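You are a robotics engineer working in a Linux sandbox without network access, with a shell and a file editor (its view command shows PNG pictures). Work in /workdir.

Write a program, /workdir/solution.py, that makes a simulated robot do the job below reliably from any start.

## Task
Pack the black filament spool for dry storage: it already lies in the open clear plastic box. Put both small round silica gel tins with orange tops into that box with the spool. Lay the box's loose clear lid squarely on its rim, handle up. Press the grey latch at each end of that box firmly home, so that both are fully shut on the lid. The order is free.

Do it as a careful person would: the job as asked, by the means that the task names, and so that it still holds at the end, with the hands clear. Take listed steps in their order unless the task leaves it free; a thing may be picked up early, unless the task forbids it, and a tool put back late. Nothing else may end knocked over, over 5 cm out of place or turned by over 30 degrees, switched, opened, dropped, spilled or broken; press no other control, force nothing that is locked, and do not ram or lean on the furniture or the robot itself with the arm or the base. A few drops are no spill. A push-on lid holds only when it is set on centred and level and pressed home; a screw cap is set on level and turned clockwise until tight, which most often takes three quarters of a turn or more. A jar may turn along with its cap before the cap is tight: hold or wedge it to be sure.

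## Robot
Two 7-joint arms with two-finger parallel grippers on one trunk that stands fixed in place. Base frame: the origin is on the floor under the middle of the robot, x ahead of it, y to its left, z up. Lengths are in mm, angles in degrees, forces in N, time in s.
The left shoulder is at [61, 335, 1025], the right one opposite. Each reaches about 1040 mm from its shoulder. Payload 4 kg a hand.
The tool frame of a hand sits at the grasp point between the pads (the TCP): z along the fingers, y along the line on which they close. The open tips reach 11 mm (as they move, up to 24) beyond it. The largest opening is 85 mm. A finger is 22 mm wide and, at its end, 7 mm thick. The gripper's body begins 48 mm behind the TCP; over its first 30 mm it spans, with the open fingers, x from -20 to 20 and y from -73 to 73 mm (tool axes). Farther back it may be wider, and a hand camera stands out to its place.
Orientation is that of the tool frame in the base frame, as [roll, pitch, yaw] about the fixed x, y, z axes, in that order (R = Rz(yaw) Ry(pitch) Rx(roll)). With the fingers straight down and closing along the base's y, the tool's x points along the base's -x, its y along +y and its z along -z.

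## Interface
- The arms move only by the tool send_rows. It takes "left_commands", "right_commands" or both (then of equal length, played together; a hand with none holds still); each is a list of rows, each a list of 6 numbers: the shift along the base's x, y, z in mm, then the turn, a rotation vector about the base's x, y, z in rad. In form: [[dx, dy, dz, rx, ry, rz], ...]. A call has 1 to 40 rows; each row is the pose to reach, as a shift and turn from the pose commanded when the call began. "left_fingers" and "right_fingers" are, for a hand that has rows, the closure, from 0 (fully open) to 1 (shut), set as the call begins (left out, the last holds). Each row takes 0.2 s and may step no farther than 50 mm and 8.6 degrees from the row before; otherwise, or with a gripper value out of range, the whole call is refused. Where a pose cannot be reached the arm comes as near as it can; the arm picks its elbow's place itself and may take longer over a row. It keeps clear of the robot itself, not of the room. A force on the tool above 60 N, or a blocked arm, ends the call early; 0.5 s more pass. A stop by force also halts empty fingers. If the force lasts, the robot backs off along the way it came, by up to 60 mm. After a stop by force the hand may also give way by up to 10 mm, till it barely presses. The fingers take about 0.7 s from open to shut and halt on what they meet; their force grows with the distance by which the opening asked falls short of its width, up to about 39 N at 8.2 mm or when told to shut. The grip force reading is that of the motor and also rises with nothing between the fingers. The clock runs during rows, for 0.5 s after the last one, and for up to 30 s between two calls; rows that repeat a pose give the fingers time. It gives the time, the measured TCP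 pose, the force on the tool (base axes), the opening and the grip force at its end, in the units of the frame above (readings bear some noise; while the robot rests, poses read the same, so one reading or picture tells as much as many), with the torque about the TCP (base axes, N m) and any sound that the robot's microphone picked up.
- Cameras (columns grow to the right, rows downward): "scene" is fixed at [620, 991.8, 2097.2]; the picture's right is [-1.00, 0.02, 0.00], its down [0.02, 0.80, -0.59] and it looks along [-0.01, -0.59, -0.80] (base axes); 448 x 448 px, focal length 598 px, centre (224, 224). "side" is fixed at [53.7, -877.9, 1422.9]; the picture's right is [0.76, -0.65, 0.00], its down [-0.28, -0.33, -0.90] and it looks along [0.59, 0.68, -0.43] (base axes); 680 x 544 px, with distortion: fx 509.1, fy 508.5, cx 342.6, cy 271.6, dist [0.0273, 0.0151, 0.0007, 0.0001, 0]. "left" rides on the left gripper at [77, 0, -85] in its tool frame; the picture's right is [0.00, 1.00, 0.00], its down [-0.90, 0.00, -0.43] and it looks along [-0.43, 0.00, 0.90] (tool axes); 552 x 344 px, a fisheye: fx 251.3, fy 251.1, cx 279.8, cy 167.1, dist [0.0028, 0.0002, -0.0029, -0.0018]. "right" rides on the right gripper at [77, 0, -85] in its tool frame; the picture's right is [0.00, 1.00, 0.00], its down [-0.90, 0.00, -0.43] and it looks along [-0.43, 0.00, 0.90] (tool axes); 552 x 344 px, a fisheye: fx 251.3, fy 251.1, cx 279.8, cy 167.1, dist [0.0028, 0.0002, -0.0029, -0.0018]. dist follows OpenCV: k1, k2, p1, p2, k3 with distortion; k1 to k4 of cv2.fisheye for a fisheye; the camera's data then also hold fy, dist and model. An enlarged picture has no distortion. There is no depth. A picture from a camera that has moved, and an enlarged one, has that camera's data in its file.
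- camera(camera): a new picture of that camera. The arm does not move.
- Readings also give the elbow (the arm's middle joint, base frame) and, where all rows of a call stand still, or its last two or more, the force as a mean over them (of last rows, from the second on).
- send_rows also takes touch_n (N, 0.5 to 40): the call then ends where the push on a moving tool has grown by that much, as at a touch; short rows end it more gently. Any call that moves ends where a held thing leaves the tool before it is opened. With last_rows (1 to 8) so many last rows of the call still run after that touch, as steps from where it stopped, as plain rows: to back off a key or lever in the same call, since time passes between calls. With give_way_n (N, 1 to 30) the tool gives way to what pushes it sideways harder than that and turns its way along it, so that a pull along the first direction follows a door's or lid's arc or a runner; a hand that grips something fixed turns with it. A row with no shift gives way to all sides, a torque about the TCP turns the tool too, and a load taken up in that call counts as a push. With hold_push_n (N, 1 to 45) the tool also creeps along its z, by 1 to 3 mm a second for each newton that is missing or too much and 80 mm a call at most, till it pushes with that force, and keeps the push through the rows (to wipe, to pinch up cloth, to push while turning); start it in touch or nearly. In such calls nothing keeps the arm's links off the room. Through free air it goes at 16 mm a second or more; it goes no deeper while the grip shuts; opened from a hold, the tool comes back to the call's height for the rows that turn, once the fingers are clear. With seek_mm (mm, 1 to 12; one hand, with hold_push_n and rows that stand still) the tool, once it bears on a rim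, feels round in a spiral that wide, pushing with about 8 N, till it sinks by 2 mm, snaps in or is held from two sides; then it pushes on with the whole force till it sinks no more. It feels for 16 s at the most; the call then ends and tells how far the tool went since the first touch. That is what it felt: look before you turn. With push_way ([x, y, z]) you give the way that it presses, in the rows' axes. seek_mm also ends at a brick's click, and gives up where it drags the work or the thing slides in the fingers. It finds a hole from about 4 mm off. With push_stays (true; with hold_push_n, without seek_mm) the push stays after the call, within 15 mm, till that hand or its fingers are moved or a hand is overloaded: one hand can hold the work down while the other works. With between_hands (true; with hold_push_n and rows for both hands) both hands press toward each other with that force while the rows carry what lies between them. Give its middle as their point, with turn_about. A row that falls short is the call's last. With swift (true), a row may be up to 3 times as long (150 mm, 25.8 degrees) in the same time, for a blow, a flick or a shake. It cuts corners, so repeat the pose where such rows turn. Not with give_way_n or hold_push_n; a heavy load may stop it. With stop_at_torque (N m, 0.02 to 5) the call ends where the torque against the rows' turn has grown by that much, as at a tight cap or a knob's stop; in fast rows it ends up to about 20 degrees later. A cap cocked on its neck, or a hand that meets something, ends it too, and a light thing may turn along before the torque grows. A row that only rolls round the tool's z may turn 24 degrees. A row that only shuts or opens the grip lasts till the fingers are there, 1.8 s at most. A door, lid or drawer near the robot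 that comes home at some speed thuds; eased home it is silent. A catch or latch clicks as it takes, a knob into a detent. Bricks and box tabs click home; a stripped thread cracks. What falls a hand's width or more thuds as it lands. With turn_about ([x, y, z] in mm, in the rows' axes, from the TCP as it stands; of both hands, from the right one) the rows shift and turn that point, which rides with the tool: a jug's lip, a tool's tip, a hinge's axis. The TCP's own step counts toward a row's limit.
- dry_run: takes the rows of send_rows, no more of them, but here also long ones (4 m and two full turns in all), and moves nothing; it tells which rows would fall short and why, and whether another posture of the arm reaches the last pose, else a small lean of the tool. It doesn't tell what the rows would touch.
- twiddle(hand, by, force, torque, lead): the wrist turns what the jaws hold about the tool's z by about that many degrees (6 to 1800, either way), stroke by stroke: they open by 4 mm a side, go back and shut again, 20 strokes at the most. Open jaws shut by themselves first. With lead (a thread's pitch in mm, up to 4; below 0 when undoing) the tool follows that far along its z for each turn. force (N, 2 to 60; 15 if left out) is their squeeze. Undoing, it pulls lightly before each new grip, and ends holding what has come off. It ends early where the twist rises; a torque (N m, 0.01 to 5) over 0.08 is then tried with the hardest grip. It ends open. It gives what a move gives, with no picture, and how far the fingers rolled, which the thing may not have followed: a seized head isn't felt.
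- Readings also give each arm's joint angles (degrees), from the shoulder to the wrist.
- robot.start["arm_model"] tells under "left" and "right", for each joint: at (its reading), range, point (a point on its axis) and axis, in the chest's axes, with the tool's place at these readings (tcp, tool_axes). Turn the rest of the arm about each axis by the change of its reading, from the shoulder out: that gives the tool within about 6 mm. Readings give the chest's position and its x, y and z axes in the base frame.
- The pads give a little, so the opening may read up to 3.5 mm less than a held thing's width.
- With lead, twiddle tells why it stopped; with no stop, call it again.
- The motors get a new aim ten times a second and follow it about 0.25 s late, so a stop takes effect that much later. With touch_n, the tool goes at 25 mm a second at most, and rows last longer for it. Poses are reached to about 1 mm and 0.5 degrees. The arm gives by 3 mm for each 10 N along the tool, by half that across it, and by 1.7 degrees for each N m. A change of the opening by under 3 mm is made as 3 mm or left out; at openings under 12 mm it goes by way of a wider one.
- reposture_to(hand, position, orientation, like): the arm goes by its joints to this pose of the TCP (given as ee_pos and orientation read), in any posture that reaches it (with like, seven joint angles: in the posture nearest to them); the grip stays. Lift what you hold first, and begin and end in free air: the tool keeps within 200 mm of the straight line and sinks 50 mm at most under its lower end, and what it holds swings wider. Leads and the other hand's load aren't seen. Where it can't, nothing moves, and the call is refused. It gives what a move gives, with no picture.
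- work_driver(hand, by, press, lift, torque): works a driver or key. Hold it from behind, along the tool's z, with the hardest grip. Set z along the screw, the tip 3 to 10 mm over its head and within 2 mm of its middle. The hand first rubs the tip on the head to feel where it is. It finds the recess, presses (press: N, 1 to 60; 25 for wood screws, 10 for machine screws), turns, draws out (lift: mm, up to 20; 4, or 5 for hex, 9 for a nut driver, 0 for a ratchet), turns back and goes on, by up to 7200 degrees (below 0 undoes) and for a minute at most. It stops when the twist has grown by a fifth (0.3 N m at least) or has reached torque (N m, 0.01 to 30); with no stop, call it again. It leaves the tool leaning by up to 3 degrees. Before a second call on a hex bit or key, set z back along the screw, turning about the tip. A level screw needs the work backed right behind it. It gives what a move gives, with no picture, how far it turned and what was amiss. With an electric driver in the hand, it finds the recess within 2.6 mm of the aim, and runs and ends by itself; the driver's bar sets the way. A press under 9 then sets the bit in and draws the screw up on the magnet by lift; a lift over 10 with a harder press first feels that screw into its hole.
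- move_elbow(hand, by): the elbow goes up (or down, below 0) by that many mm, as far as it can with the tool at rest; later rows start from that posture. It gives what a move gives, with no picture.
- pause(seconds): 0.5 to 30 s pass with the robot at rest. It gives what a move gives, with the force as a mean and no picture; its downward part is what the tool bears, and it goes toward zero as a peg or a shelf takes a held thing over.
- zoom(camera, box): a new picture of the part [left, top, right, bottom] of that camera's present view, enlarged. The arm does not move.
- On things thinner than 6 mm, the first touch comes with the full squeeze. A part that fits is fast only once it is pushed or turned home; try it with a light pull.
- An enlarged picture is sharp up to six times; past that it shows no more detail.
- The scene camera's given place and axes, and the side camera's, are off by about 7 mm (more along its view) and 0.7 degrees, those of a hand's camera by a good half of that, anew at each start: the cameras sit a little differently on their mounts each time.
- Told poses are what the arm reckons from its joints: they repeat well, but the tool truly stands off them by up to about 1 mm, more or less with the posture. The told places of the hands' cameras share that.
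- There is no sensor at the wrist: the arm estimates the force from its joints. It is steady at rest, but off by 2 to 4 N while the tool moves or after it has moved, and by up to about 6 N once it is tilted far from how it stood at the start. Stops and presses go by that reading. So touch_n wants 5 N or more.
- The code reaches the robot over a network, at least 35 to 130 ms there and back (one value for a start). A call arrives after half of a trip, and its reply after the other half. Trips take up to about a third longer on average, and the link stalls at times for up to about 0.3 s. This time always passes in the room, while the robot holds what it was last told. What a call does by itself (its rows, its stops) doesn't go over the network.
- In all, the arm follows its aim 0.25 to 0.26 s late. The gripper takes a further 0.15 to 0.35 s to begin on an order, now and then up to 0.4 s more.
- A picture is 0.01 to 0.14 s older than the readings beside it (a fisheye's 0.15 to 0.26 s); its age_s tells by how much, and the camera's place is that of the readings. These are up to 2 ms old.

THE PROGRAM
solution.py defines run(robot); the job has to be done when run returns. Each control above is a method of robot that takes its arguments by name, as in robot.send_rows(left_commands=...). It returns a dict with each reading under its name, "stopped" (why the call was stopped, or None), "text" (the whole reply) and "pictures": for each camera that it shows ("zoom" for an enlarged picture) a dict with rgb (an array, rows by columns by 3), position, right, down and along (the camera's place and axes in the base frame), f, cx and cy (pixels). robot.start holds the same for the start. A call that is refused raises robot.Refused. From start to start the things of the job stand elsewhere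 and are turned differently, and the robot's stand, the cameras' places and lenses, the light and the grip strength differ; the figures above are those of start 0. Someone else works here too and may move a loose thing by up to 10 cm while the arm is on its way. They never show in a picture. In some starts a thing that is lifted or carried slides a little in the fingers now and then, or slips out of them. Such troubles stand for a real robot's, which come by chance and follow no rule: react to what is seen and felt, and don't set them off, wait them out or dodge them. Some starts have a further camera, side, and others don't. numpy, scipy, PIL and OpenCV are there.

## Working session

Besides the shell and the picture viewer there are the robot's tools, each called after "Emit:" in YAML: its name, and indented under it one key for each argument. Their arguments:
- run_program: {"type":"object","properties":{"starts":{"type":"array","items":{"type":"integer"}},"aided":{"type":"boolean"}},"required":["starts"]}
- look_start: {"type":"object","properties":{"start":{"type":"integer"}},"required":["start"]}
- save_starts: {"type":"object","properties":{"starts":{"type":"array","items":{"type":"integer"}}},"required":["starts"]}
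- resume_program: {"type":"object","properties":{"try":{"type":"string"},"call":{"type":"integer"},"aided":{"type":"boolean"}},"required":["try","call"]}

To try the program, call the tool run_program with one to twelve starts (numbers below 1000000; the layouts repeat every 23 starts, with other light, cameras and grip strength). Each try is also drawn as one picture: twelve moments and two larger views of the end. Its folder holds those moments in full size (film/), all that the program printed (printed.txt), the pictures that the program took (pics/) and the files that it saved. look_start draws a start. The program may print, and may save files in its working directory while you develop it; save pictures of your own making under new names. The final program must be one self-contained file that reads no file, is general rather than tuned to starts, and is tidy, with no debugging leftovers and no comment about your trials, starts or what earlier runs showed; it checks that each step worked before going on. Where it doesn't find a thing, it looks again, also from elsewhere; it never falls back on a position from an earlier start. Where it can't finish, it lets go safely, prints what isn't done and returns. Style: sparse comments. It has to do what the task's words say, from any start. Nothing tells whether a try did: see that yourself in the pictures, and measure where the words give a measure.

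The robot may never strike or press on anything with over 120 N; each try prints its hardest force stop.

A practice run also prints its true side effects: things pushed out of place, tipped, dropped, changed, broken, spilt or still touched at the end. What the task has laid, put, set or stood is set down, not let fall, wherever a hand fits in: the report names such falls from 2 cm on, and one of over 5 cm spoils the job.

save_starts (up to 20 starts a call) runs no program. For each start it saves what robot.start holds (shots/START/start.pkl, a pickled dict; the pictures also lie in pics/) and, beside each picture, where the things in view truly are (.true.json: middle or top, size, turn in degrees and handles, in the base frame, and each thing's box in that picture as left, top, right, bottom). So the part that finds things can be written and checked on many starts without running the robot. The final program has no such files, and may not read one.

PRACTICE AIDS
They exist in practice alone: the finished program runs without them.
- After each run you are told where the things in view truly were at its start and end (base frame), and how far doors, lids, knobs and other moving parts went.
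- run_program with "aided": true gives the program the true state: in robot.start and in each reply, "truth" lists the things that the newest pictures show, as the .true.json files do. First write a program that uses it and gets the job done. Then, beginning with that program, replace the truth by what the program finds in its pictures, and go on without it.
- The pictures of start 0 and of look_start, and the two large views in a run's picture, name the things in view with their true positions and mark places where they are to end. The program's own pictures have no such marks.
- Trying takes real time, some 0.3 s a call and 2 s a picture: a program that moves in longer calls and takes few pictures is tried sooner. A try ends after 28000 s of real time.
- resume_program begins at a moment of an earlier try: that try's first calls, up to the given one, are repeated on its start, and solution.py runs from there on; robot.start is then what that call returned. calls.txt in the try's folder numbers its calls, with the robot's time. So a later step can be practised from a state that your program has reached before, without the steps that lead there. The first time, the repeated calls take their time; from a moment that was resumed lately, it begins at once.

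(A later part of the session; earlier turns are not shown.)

```bash
cd /workdir; mkdir -p dev; cat > dev/common.py <<'E'
import pickle, json, glob, numpy as np
def load(s):
    return pickle.load(open(f'/workdir/shots/{s}/start.pkl','rb'))
def truth(s):
    seen={}
    for f in glob.glob(f'/workdir/shots/{s}/pics/*.true.json'):
        for o in json.load(open(f))['things']:
            o=dict(o); o.pop('box',None); seen[json.dumps(o)]=o
    return list(seen.values())
E
cd dev; python3 -c "
from common import *
for s in range(32):
    d=load(s); T=truth(s)
    rim=[o for o in T if o['name'].endswith('rim')][0]
    lid=[o for o in T if o['name'].endswith('lid')][0]
    tins=[o['centre'][:2] for o in T if 'tin' in o['name']]
    print(s,'rim',rim['top'],rim['yaw'],'lid',lid['centre'],lid['yaw'],lid['handles'][0],'tins',tins,'L',d['left_ee_pos'],d['left_orientation'][2],'R',d['right_ee_pos'],d['right_orientation'][2], 'scene',d['pictures']['scene']['position'],d['pictures']['scene']['rgb'].shape[:2],d['pictures']['left']['rgb'].shape[:2],d['pictures']['left'].get('model'))
"
python3 -c "
from common import *
import cv2
for cam in ['scene','side','left','right']:
  for part,rg in enumerate([range(0,12),range(12,24)]):
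    ims=[]
    for s in rg:
        im=load(s)['pictures'][cam]['rgb'][:,:,::-1].copy()
        h,w=im.shape[:2]; k=min(480/w,400/h); im=cv2.resize(im,None,fx=k,fy=k,interpolation=cv2.INTER_AREA)
        c=np.zeros((400,480,3),np.uint8); c[:im.shape[0],:im.shape[1]]=im
        cv2.putText(c,str(s),(5,25),0,0.9,(0,255,255),2); ims.append(c)
    cv2.imwrite(f'm_{cam}_{part}.png',np.vstack([np.hstack(ims[i:i+4]) for i in range(0,12,4)]))
"
```

```text
0 rim [800.0, 100.0, 980.0] 0.0 lid [780.0, -400.0, 765.0] -90.0 [680.0, -400.0, 783.0] tins [[584.0, 492.0], [581.0, 275.0]] L [370.3, 271.4, 1207.0] 180.0 R [356.6, -119.9, 1198.1] 180.0 scene [ 620.   991.8 2097.2] (448, 448) (344, 552) fisheye
1 rim [750.0, 100.0, 980.0] 0.0 lid [715.0, -397.0, 765.0] -87.0 [615.0, -403.0, 783.0] tins [[530.0, 450.0], [538.0, 295.0]] L [384.3, 252.0, 1170.9] 179.9 R [361.3, -104.8, 1171.0] 180.0 scene [ 596.2  760.9 1789.5] (448, 448) (344, 552) fisheye
2 rim [750.0, 100.0, 980.0] 0.0 lid [730.0, -400.0, 765.0] -90.0 [630.0, -400.0, 783.0] tins [[530.0, 450.0], [536.0, 292.0]] L [409.4, 209.0, 1171.1] 179.9 R [360.5, -106.8, 1208.2] -180.0 scene [  36.9 1309.7 2156.1] (448, 448) (344, 552) fisheye
3 rim [750.0, 100.0, 980.0] 0.0 lid [702.0, -414.0, 765.0] -95.0 [602.0, -406.0, 783.0] tins [[530.0, 450.0], [536.0, 323.0]] L [336.7, 167.6, 1171.0] -180.0 R [365.0, -90.4, 1171.0] 180.0 scene [ 327.7  585.1 1893.5] (448, 448) (344, 552) fisheye
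4 rim [495.0, 566.0, 980.0] 45.0 lid [834.0, 198.0, 765.0] -45.0 [764.0, 127.0, 783.0] tins [[92.0, 658.0], [195.0, 559.0]] L [67.6, 679.9, 1171.3] 179.9 R [369.3, 71.7, 1171.3] 180.0 scene [1218.4 -373.1 2071.1] (448, 448) (344, 552) fisheye
5 rim [750.0, 100.0, 980.0] 0.0 lid [730.0, -400.0, 765.0] -90.0 [630.0, -400.0, 783.0] tins [[533.0, 556.0], [530.0, 380.0]] L [323.5, 191.9, 1243.5] 180.0 R [361.6, -103.2, 1201.0] 180.0 scene [ 266.7  832.9 1737.4] (448, 448) (344, 552) fisheye
6 rim [750.0, 100.0, 980.0] 0.0 lid [730.0, -400.0, 765.0] -90.0 [630.0, -400.0, 783.0] tins [[530.0, 477.0], [530.0, 380.0]] L [369.5, 273.6, 1170.5] -179.8 R [366.1, -86.8, 1170.7] 180.0 scene [ 783.1  732.1 1837.6] (448, 448) (344, 552) fisheye
7 rim [750.0, 100.0, 980.0] 0.0 lid [730.0, -400.0, 765.0] -90.0 [630.0, -400.0, 783.0] tins [[530.0, 450.0], [532.0, 327.0]] L [377.5, 262.5, 1198.7] -180.0 R [353.6, -128.2, 1171.0] -180.0 scene [ 669.6  722.6 1829.5] (448, 448) (344, 552) fisheye
8 rim [750.0, 150.0, 980.0] 0.0 lid [700.0, -337.0, 765.0] -94.0 [600.0, -330.0, 783.0] tins [[530.0, 500.0], [530.0, 430.0]] L [377.0, 263.1, 1200.2] -179.9 R [456.9, -50.7, 1170.9] -180.0 scene [ 735.6  712.9 1868.8] (448, 448) (344, 552) fisheye
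9 rim [495.0, 566.0, 980.0] 45.0 lid [834.0, 198.0, 765.0] -45.0 [764.0, 127.0, 783.0] tins [[92.0, 658.0], [276.0, 491.0]] L [61.7, 675.5, 1171.3] -180.0 R [370.1, 67.8, 1170.8] -180.0 scene [ 937.3 -782.  1810.5] (448, 448) (344, 552) fisheye
10 rim [800.0, 150.0, 980.0] 0.0 lid [780.0, -350.0, 765.0] -90.0 [680.0, -350.0, 783.0] tins [[577.0, 531.0], [588.0, 312.0]] L [365.9, 279.2, 1170.9] -179.9 R [363.5, -96.4, 1171.0] -180.0 scene [ 394.5 1210.  1847.5] (448, 448) (344, 552) fisheye
11 rim [495.0, 566.0, 980.0] 45.0 lid [834.0, 198.0, 765.0] -45.0 [764.0, 127.0, 783.0] tins [[226.0, 539.0], [141.0, 608.0]] L [323.2, 477.1, 1171.1] 179.9 R [459.6, 24.2, 1171.1] -179.8 scene [-170.3 1200.9 1939. ] (448, 448) (344, 552) fisheye
12 rim [750.0, 100.0, 980.0] 0.0 lid [730.0, -400.0, 765.0] -90.0 [630.0, -400.0, 783.0] tins [[530.0, 450.0], [536.0, 253.0]] L [405.8, 216.7, 1171.7] 180.0 R [363.1, -99.1, 1171.1] 180.0 scene [ 630.7  726.1 1827.1] (448, 448) (344, 552) fisheye
13 rim [750.0, 150.0, 980.0] 0.0 lid [720.0, -330.0, 765.0] 83.0 [819.0, -343.0, 783.0] tins [[530.0, 500.0], [530.0, 430.0]] L [369.7, 273.3, 1171.3] 180.0 R [369.4, -72.1, 1170.9] 179.9 scene [ 749.6 1117.5 1969.5] (448, 448) (344, 552) fisheye
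14 rim [495.0, 566.0, 980.0] 45.0 lid [834.0, 198.0, 765.0] -45.0 [764.0, 128.0, 783.0] tins [[92.0, 658.0], [242.0, 511.0]] L [68.6, 680.1, 1172.1] 179.9 R [459.2, 14.5, 1171.6] 179.9 scene [ 765.8 -362.6 1823.9] (448, 448) (344, 552) fisheye
15 rim [750.0, 100.0, 980.0] 0.0 lid [730.0, -400.0, 765.0] -90.0 [630.0, -400.0, 783.0] tins [[530.0, 450.0], [528.0, 322.0]] L [373.3, 268.4, 1192.7] 180.0 R [367.1, -82.2, 1170.7] -180.0 scene [ 466.8  988.9 2046.1] (448, 448) (344, 552) fisheye
16 rim [750.0, 100.0, 980.0] 0.0 lid [730.0, -400.0, 765.0] -90.0 [630.0, -400.0, 783.0] tins [[530.0, 450.0], [537.0, 287.0]] L [394.8, 235.8, 1171.0] 180.0 R [357.5, -118.0, 1171.0] -180.0 scene [ 823.4 -802.6 1824.1] (448, 448) (344, 552) fisheye
17 rim [750.0, 100.0, 980.0] 0.0 lid [730.0, -400.0, 765.0] -90.0 [630.0, -400.0, 783.0] tins [[530.0, 450.0], [538.0, 263.0]] L [386.6, 249.1, 1171.3] -180.0 R [368.0, -77.2, 1170.7] -180.0 scene [ 803.  1029.4 2002. ] (448, 448) (344, 552) fisheye
18 rim [750.0, 100.0, 980.0] 0.0 lid [730.0, -400.0, 765.0] -90.0 [630.0, -400.0, 783.0] tins [[530.0, 508.0], [530.0, 380.0]] L [404.7, 217.5, 1171.6] -180.0 R [369.3, -71.7, 1212.4] 180.0 scene [ 909.3  623.3 1923.7] (448, 448) (344, 552) fisheye
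19 rim [750.0, 100.0, 980.0] 0.0 lid [730.0, -400.0, 765.0] -90.0 [630.0, -400.0, 783.0] tins [[530.0, 450.0], [542.0, 302.0]] L [406.7, 214.7, 1171.1] 180.0 R [357.9, -115.6, 1171.0] -179.9 scene [1005.6  797.  2161.4] (448, 448) (344, 552) fisheye
20 rim [750.0, 100.0, 980.0] 0.0 lid [730.0, -400.0, 765.0] -90.0 [630.0, -400.0, 783.0] tins [[532.0, 259.0], [530.0, 380.0]] L [399.3, 228.2, 1171.3] 180.0 R [366.4, -81.0, 1170.6] -179.9 scene [ 630.7  794.2 1667.2] (448, 448) (344, 552) fisheye
21 rim [750.0, 100.0, 980.0] 0.0 lid [730.0, -400.0, 765.0] -90.0 [630.0, -400.0, 783.0] tins [[532.0, 286.0], [530.0, 380.0]] L [327.8, 184.1, 1196.9] 179.9 R [357.3, -117.8, 1171.3] 180.0 scene [ 960.  1255.7 2239.6] (448, 448) (344, 552) fisheye
22 rim [750.0, 100.0, 980.0] 0.0 lid [730.0, -400.0, 765.0] -90.0 [630.0, -400.0, 783.0] tins [[530.0, 450.0], [538.0, 303.0]] L [408.4, 211.6, 1171.2] -179.9 R [358.7, -114.4, 1171.3] -180.0 scene [ 591.5  706.6 1844.8] (448, 448) (344, 552) fisheye
23 rim [800.0, 100.0, 980.0] 0.0 lid [780.0, -400.0, 765.0] -90.0 [680.0, -400.0, 783.0] tins [[584.0, 492.0], [581.0, 275.0]] L [382.7, 254.5, 1171.1] -179.9 R [365.3, -88.7, 1171.2] 180.0 scene [ 454.9  807.3 1752.6] (448, 448) (344, 552) fisheye
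24 rim [750.0, 100.0, 980.0] 0.0 lid [715.0, -397.0, 765.0] -87.0 [615.0, -403.0, 783.0] tins [[530.0, 450.0], [538.0, 295.0]] L [389.7, 243.4, 1171.1] -180.0 R [352.7, -130.3, 1170.7] -180.0 scene [ 329.7 -634.3 1932.6] (448, 448) (344, 552) fisheye
25 rim [750.0, 100.0, 980.0] 0.0 lid [730.0, -400.0, 765.0] -90.0 [630.0, -400.0, 783.0] tins [[530.0, 450.0], [536.0, 292.0]] L [324.5, 190.5, 1226.1] -179.9 R [368.0, -78.6, 1171.3] 179.9 scene [ 699.3  785.2 1762.2] (448, 448) (344, 552) fisheye
26 rim [750.0, 100.0, 980.0] 0.0 lid [702.0, -414.0, 765.0] -95.0 [602.0, -406.0, 783.0] tins [[530.0, 450.0], [536.0, 323.0]] L [328.0, 183.7, 1221.5] 179.9 R [357.3, -117.8, 1170.9] 180.0 scene [ 876.9  722.5 1786.1] (448, 448) (344, 552) fisheye
27 rim [495.0, 566.0, 980.0] 45.0 lid [834.0, 198.0, 765.0] -45.0 [764.0, 127.0, 783.0] tins [[92.0, 658.0], [195.0, 559.0]] L [65.0, 680.1, 1171.1] -179.9 R [371.0, 61.8, 1171.5] 180.0 scene [1186.  -272.2 1636.3] (448, 448) (344, 552) fisheye
28 rim [750.0, 100.0, 980.0] 0.0 lid [730.0, -400.0, 765.0] -90.0 [630.0, -400.0, 783.0] tins [[533.0, 556.0], [530.0, 380.0]] L [383.8, 253.4, 1196.8] -180.0 R [366.6, -87.2, 1171.0] 179.8 scene [ 482.5  665.5 1962.5] (448, 448) (344, 552) fisheye
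29 rim [750.0, 100.0, 980.0] 0.0 lid [730.0, -400.0, 765.0] -90.0 [630.0, -400.0, 783.0] tins [[530.0, 477.0], [530.0, 380.0]] L [383.2, 253.9, 1170.9] -180.0 R [361.5, -103.1, 1214.8] 180.0 scene [ 714.4  760.8 1819.6] (448, 448) (344, 552) fisheye
30 rim [750.0, 100.0, 980.0] 0.0 lid [730.0, -400.0, 765.0] -90.0 [630.0, -400.0, 783.0] tins [[530.0, 450.0], [532.0, 327.0]] L [379.8, 259.4, 1170.9] 179.9 R [371.8, -58.4, 1210.2] 179.9 scene [ 305.3 -777.1 1804.2] (448, 448) (344, 552) fisheye
31 rim [750.0, 150.0, 980.0] 0.0 lid [700.0, -337.0, 765.0] -94.0 [600.0, -330.0, 783.0] tins [[530.0, 500.0], [530.0, 430.0]] L [322.9, 192.4, 1241.0] 180.0 R [370.1, -67.0, 1170.8] -179.9 scene [ 292.8  850.5 1656.9] (448, 448) (344, 552) fisheye
```

View /workdir/dev/m_scene_0.png

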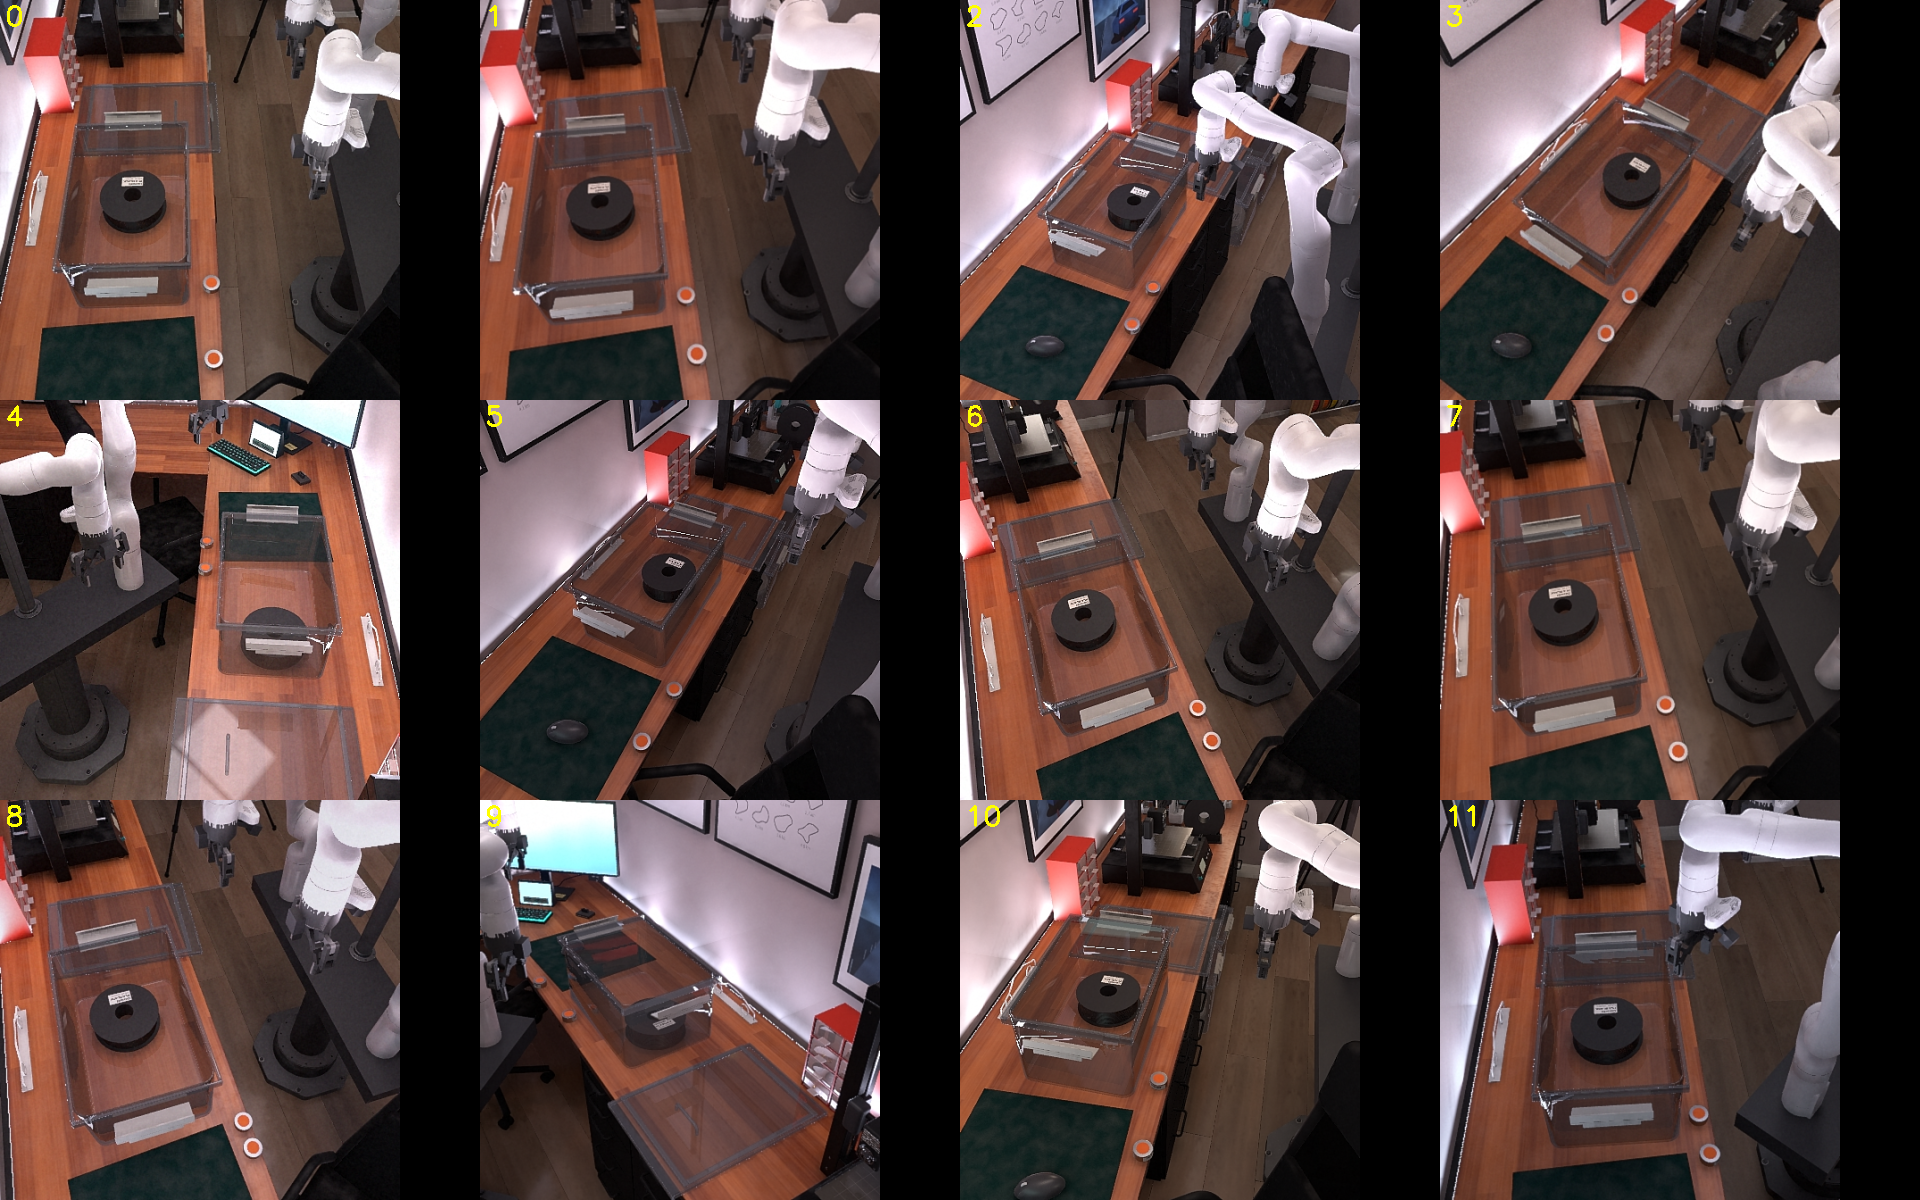

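View /workdir/dev/m_scene_1.png

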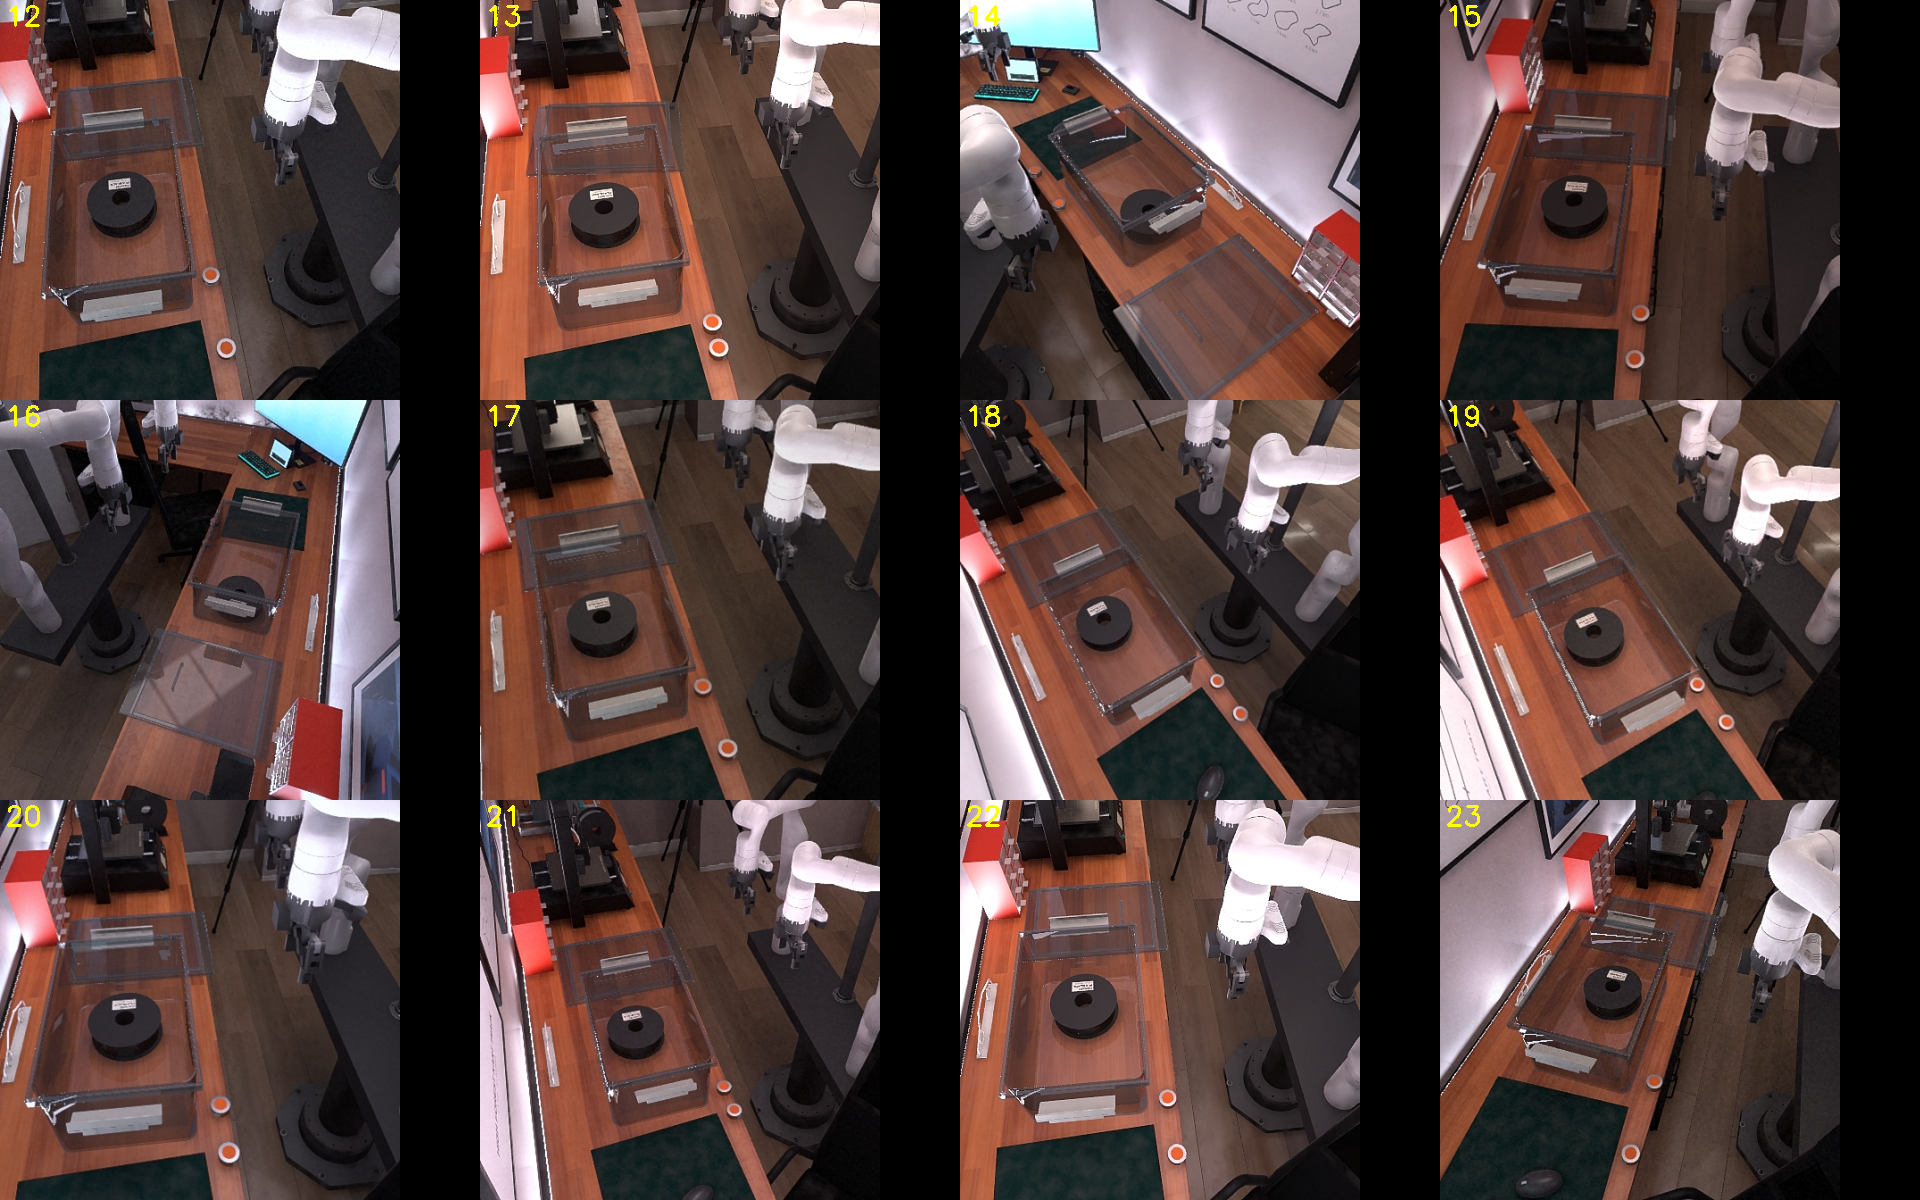

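```bash
cd /workdir; cat > dev/lib0.py <<'E'
import numpy as np, cv2, pickle
from scipy.spatial.transform import Rotation as Rot

def rot_of(o): return Rot.from_euler('xyz', o, degrees=True)
def down(yaw=0.0, lean=0.0):
    # fingers down; yaw about z; lean tips the fingers towards -tool x
    return Rot.from_euler('z', yaw, degrees=True) * Rot.from_euler('y', -lean, degrees=True) * Rot.from_matrix(np.diag([-1.,1,-1]))

class Arm:
    def __init__(s, robot, side, st):
        s.robot=robot; s.side=side; s.st=st
        s.p=np.array(st['r'][side+'_ee_pos'],float); s.R=rot_of(st['r'][side+'_orientation'])
    def rows(s,p,R,step=40,dstep=7,extra=0):
        d=np.asarray(p,float)-s.p; rv=(R*s.R.inv()).as_rotvec()
        n=int(max(1,np.ceil(np.linalg.norm(d)/step),np.ceil(np.degrees(np.linalg.norm(rv))/dstep)))
        return [list(d*k/n)+list(rv*k/n) for k in list(range(1,n+1))+[n]*extra]
    def move(s,p=None,R=None,step=40,dstep=7,extra=0,fingers=None,**kw):
        p=s.p if p is None else np.asarray(p,float); R=s.R if R is None else R
        rows=s.rows(p,R,step,dstep,extra)
        if fingers is not None: kw[s.side+'_fingers']=fingers
        r=s.robot.send_rows(**{s.side+'_commands':rows},**kw)
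        s.st['r']=r
        mp=np.array(r[s.side+'_ee_pos']); mR=rot_of(r[s.side+'_orientation'])
        print(s.side,'goal',np.round(p,1),'got',mp,r[s.side+'_orientation'],'F',r[s.side+'_ft_force'],'M',r[s.side+'_moment'],'w',r[s.side+'_width'],'J',r[s.side+'_joint angles'],'stop',r['stopped'])
        if r['stopped'] or np.linalg.norm(mp-p)>5: s.p,s.R=mp,mR; print(r['text'])
        else: s.p,s.R=p,R
        return r
E
cat dev/lib0.py > solution.py; cat >> solution.py <<'E'

def run(robot):
    st={'r':robot.start}
    L=Arm(robot,'left',st); R=Arm(robot,'right',st)
    robot.zoom(camera='scene',box=[70,280,210,360])
    robot.zoom(camera='side',box=[330,210,450,300])
    robot.zoom(camera='side',box=[330,330,560,520])
    r=R.move([600,-400,1100],down(0,0))
    print(r['text']); print(r.keys()); print(r['pictures'].keys())
    r=robot.camera(camera='right'); print(r['text'])
    R.move([640,-400,900],down(0,0))
    r=robot.camera(camera='right')
    r=robot.zoom(camera='right',box=[180,60,380,260]); print(r['text']); print({k:v for k,v in r['pictures']['zoom'].items() if k!='rgb'}, r['pictures']['zoom']['rgb'].shape)
    # look at the front latch from the robot's side
    R.move([520,-160,1050],down(0,75))
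    r=robot.camera(camera='right')
    R.move([540,-160,1020],down(0,75))
    r=robot.zoom(camera='right',box=[200,0,360,160])
    L.move([700,330,1100],down(0,25))
    r=robot.camera(camera='left')
    r=robot.zoom(camera='left',box=[200,60,400,260])
E
```

```text
(no output)
```

Emit:
run_program:
  starts: [0]
  aided: true

```text
start 0: the program ran to its end; ended at 16 s after 15 calls; force stops 0; side effects: none; picture: runs/003_start0/film.png
truly, at the start (base frame, mm): silica gel tin middle [584.0, 492.0, 751.0], turned 89.0 degrees; low storage box top [800.0, 100.0, 744.0], turned 0.0 degrees; silica gel tin middle [581.0, 275.0, 751.0], turned 94.0 degrees; low storage box lid middle [780.0, -400.0, 765.0], turned -90.0 degrees; low storage box rim top [800.0, 100.0, 980.0], turned 0.0 degrees; low storage box front latch middle [800.0, -182.0, 950.0], turned to 70.0 degrees (shut 0.0, open 70.0); low storage box back latch middle [800.0, 382.0, 950.0], turned to 70.0 degrees (shut 0.0, open 70.0)
truly, at the end (base frame, mm): silica gel tin middle [584.0, 492.0, 751.0], turned 89.0 degrees; low storage box top [800.0, 100.0, 744.0], turned 0.0 degrees; silica gel tin middle [581.0, 275.0, 751.0], turned 94.0 degrees; low storage box lid middle [780.0, -400.0, 765.0], turned -90.0 degrees; low storage box rim top [800.0, 100.0, 980.0], turned 0.0 degrees; low storage box front latch middle [800.0, -182.0, 950.0], turned to 70.0 degrees (shut 0.0, open 70.0); low storage box back latch middle [800.0, 382.0, 950.0], turned to 70.0 degrees (shut 0.0, open 70.0); low storage box middle [800.0, 100.0, 860.0], turned 0.0 degrees; filament spool middle [810.0, -8.0, 775.0], turned 0.0 degrees
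truly, parts that move: low storage box front latch turns from 0 (shut) to 70 (open) degrees: 70 at the start, 70 to 70 on the way, 70 at the end; low storage box back latch turns from 0 (shut) to 70 (open) degrees: 70 at the start, 70 to 70 on the way, 70 at the end; middle desk unit top drawer slides from 0 (shut) to 400 (open) mm: 0 at the start, 0 to 0 on the way, 0 at the end; middle desk unit fourth drawer slides from 0 (shut) to 400 (open) mm: 0 at the start, 0 to 0 on the way, 0 at the end; portal printer power switch slides from 0 (shut) to 14 (open) mm: 0 at the start, 0 to 0 on the way, 0 at the end
right goal [ 600. -400. 1100.] got [ 599.9 -399.1 1100.9] [180.0, 0.1, 180.0] F [-0.8, 0.0, 0.9] M [0.1, -0.16, 0.04] w 85.0 J [-22.0, 37.2, -35.8, 49.4, 20.9, 98.3, 175.4] stop None
t: 3.7
left_ee_pos: [370.3, 271.4, 1207.0]
left_orientation: [-180.0, -0.1, 179.9]
left_ft_force: [0.7, -0.3, 0.0]
left_moment: [0.19, 0.33, -0.06]
left_width: 85.0
left_gripper_force: 0.1
left_joint angles: [9.1, 1.4, -1.3, 75.5, 0.0, 103.1, 169.6]
left_elbow: [71.0, 334.0, 1445.1]
right_ee_pos: [599.9, -399.1, 1100.9]
right_orientation: [180.0, 0.1, 180.0]
right_ft_force: [-0.8, 0.0, 0.9]
right_moment: [0.1, -0.16, 0.04]
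right_width: 85.0
right_gripper_force: 0.0
right_joint angles: [-22.0, 37.2, -35.8, 49.4, 20.9, 98.3, 175.4]
right_elbow: [290.9, -430.0, 1361.9]
right joints allow a turn about the tool's z of: [360.0, 0.0]
chest position: [0.0, -0.0, 1024.9]
chest axes: [[1.0, 0.0, 0.0], [0.0, 1.0, 0.0], [0.0, 0.0, 1.0]]
dict_keys(['stopped', 'text', 't', 'left_ee_pos', 'left_orientation', 'left_ft_force', 'left_moment', 'left_width', 'left_gripper_force', 'left_joint angles', 'left_elbow', 'right_ee_pos', 'right_orientation', 'right_ft_force', 'right_moment', 'right_width', 'right_gripper_force', 'right_joint angles', 'right_elbow', "right joints allow a turn about the tool's z of", 'chest position', 'chest axes', 'truth', 'pictures'])
dict_keys([])
taken
right goal [ 640. -400.  900.] got [ 640.3 -399.9  900.6] [180.0, 0.0, 180.0] F [-0.5, 1.5, 0.6] M [-0.3, -0.12, 0.11] w 85.0 J [-22.4, 48.4, -33.0, 66.9, 25.4, 71.5, 170.5] stop None
2.44 times; it has an f, cx and cy of its own
{'position': array([ 563.9, -399.4,  985.1]), 'right': array([-4.0e-04,  1.0e+00, -1.5e-03]), 'down': array([0.9035, 0.001 , 0.4285]), 'along': array([ 0.4285, -0.0011, -0.9035]), 'f': 613.7, 'cx': 275.2, 'cy': 297.7, 'age_s': 0.213} (552, 552, 3)
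right goal [ 520. -160. 1050.] got [ 520.2 -159.7 1050.9] [178.6, 74.8, 178.9] F [-0.2, -0.5, 1.0] M [0.06, 0.08, -0.01] w 85.0 J [42.4, 17.4, -4.5, 142.3, 127.5, 62.5, 17.1] stop None
right goal [ 540. -160. 1020.] got [ 539.4 -160.3 1019.9] [179.1, 75.0, 179.2] F [-0.9, -0.6, 2.8] M [-0.04, 0.37, 0.06] w 85.0 J [39.9, 25.0, -3.8, 142.0, 133.4, 66.8, 10.7] stop None
left goal [ 700.  330. 1100.] got [ 700.2  330.3 1100.8] [180.0, 24.9, 180.0] F [-0.8, -0.6, -1.4] M [0.1, -0.23, -0.12] w 85.0 J [-7.0, 28.4, -12.4, 64.8, 7.9, 62.5, 175.3] stop None
```

```bash
cd /workdir; ls -R runs/003_start0 | head -80; cat runs/003_start0/calls.txt | cut -c1-200
```

```text
runs/003_start0:
calls.txt
film
film.png
pics
printed.txt
solution.py

runs/003_start0/film:
00_0s.png
01_0s.png
02_6s.png
03_6s.png
04_6s.png
05_6s.png
06_12s.png
07_12s.png
08_12s.png
09_12s.png
10_16s.png
11_16s.png

runs/003_start0/pics:
000_left.json
000_left.png
000_right.json
000_right.png
000_scene.json
000_scene.png
000_side.json
000_side.png
001_zoom.json
001_zoom.png
002_zoom.json
002_zoom.png
003_zoom.json
003_zoom.png
005_right.json
005_right.png
008_right.json
008_right.png
009_zoom.json
009_zoom.png
011_right.json
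011_right.png
014_zoom.json
014_zoom.png
016_left.json
016_left.png
017_zoom.json
017_zoom.png
1 0.1 s zoom
2 0.2 s zoom
3 0.3 s zoom
4 3.7 s send_rows
5 3.8 s camera
6 6.4 s send_rows
7 6.5 s camera
8 6.6 s zoom
9 11.1 s send_rows
10 11.2 s camera
11 12.0 s send_rows
12 12.1 s zoom
13 15.3 s send_rows
14 15.4 s camera
15 15.5 s zoom
```

View /workdir/runs/003_start0/film.png

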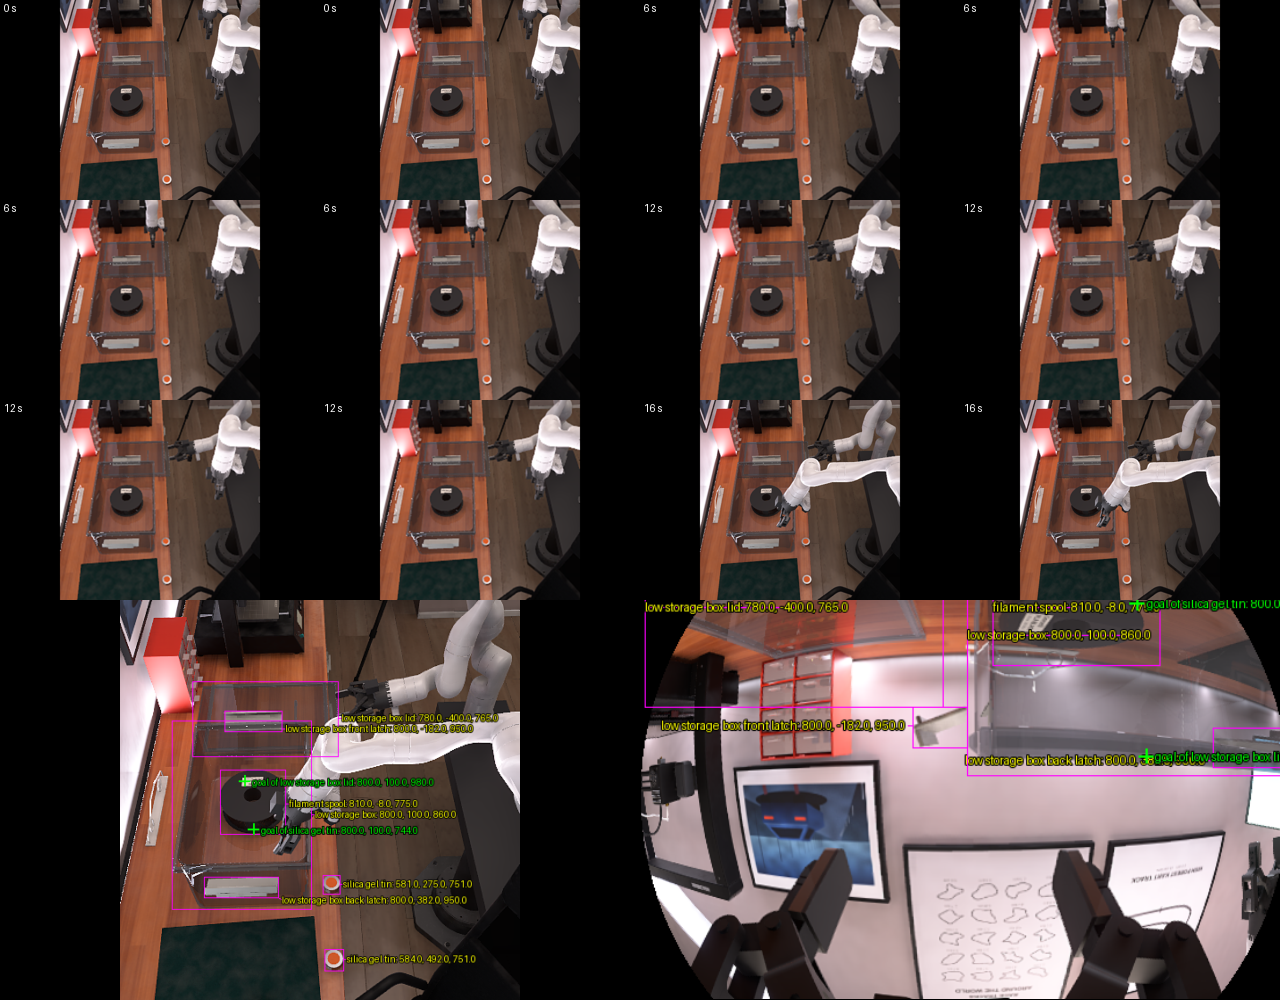

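```bash
cd /workdir; cat > dev/mont.py <<'E'
import sys, cv2, numpy as np, os
def mont(files,out,cols=3,W=640,H=560):
    ims=[]
    for f in files:
        im=cv2.imread(f) if isinstance(f,str) else f
        h,w=im.shape[:2]; k=min(W/w,H/h)
        im=cv2.resize(im,None,fx=k,fy=k,interpolation=cv2.INTER_AREA if k<1 else cv2.INTER_CUBIC)
        c=np.zeros((H,W,3),np.uint8); c[:min(H,im.shape[0]),:min(W,im.shape[1])]=im[:H,:W]
        if isinstance(f,str): cv2.putText(c,f.split('/')[-3][:14]+' '+os.path.basename(f) if f.count('/')>1 else f,(5,18),0,0.55,(0,255,255),1)
        ims.append(c)
    while len(ims)%cols: ims.append(np.zeros((H,W,3),np.uint8))
    cv2.imwrite(out,np.vstack([np.hstack(ims[i:i+cols]) for i in range(0,len(ims),cols)]))
if __name__=='__main__':
    a=sys.argv[1:]; cols,W,H=3,640,560
    if a[0].startswith('-'): cols,W,H=map(int,a[0][1:].split(',')); a=a[1:]
    mont(a,'/workdir/dev/m.png',cols,W,H)
E
cd runs/003_start0/pics; python3 /workdir/dev/mont.py 001_zoom.png 002_zoom.png 003_zoom.png 005_right.png 008_right.png 009_zoom.png 014_zoom.png 016_left.png 017_zoom.png
```

```text
(no output)
```

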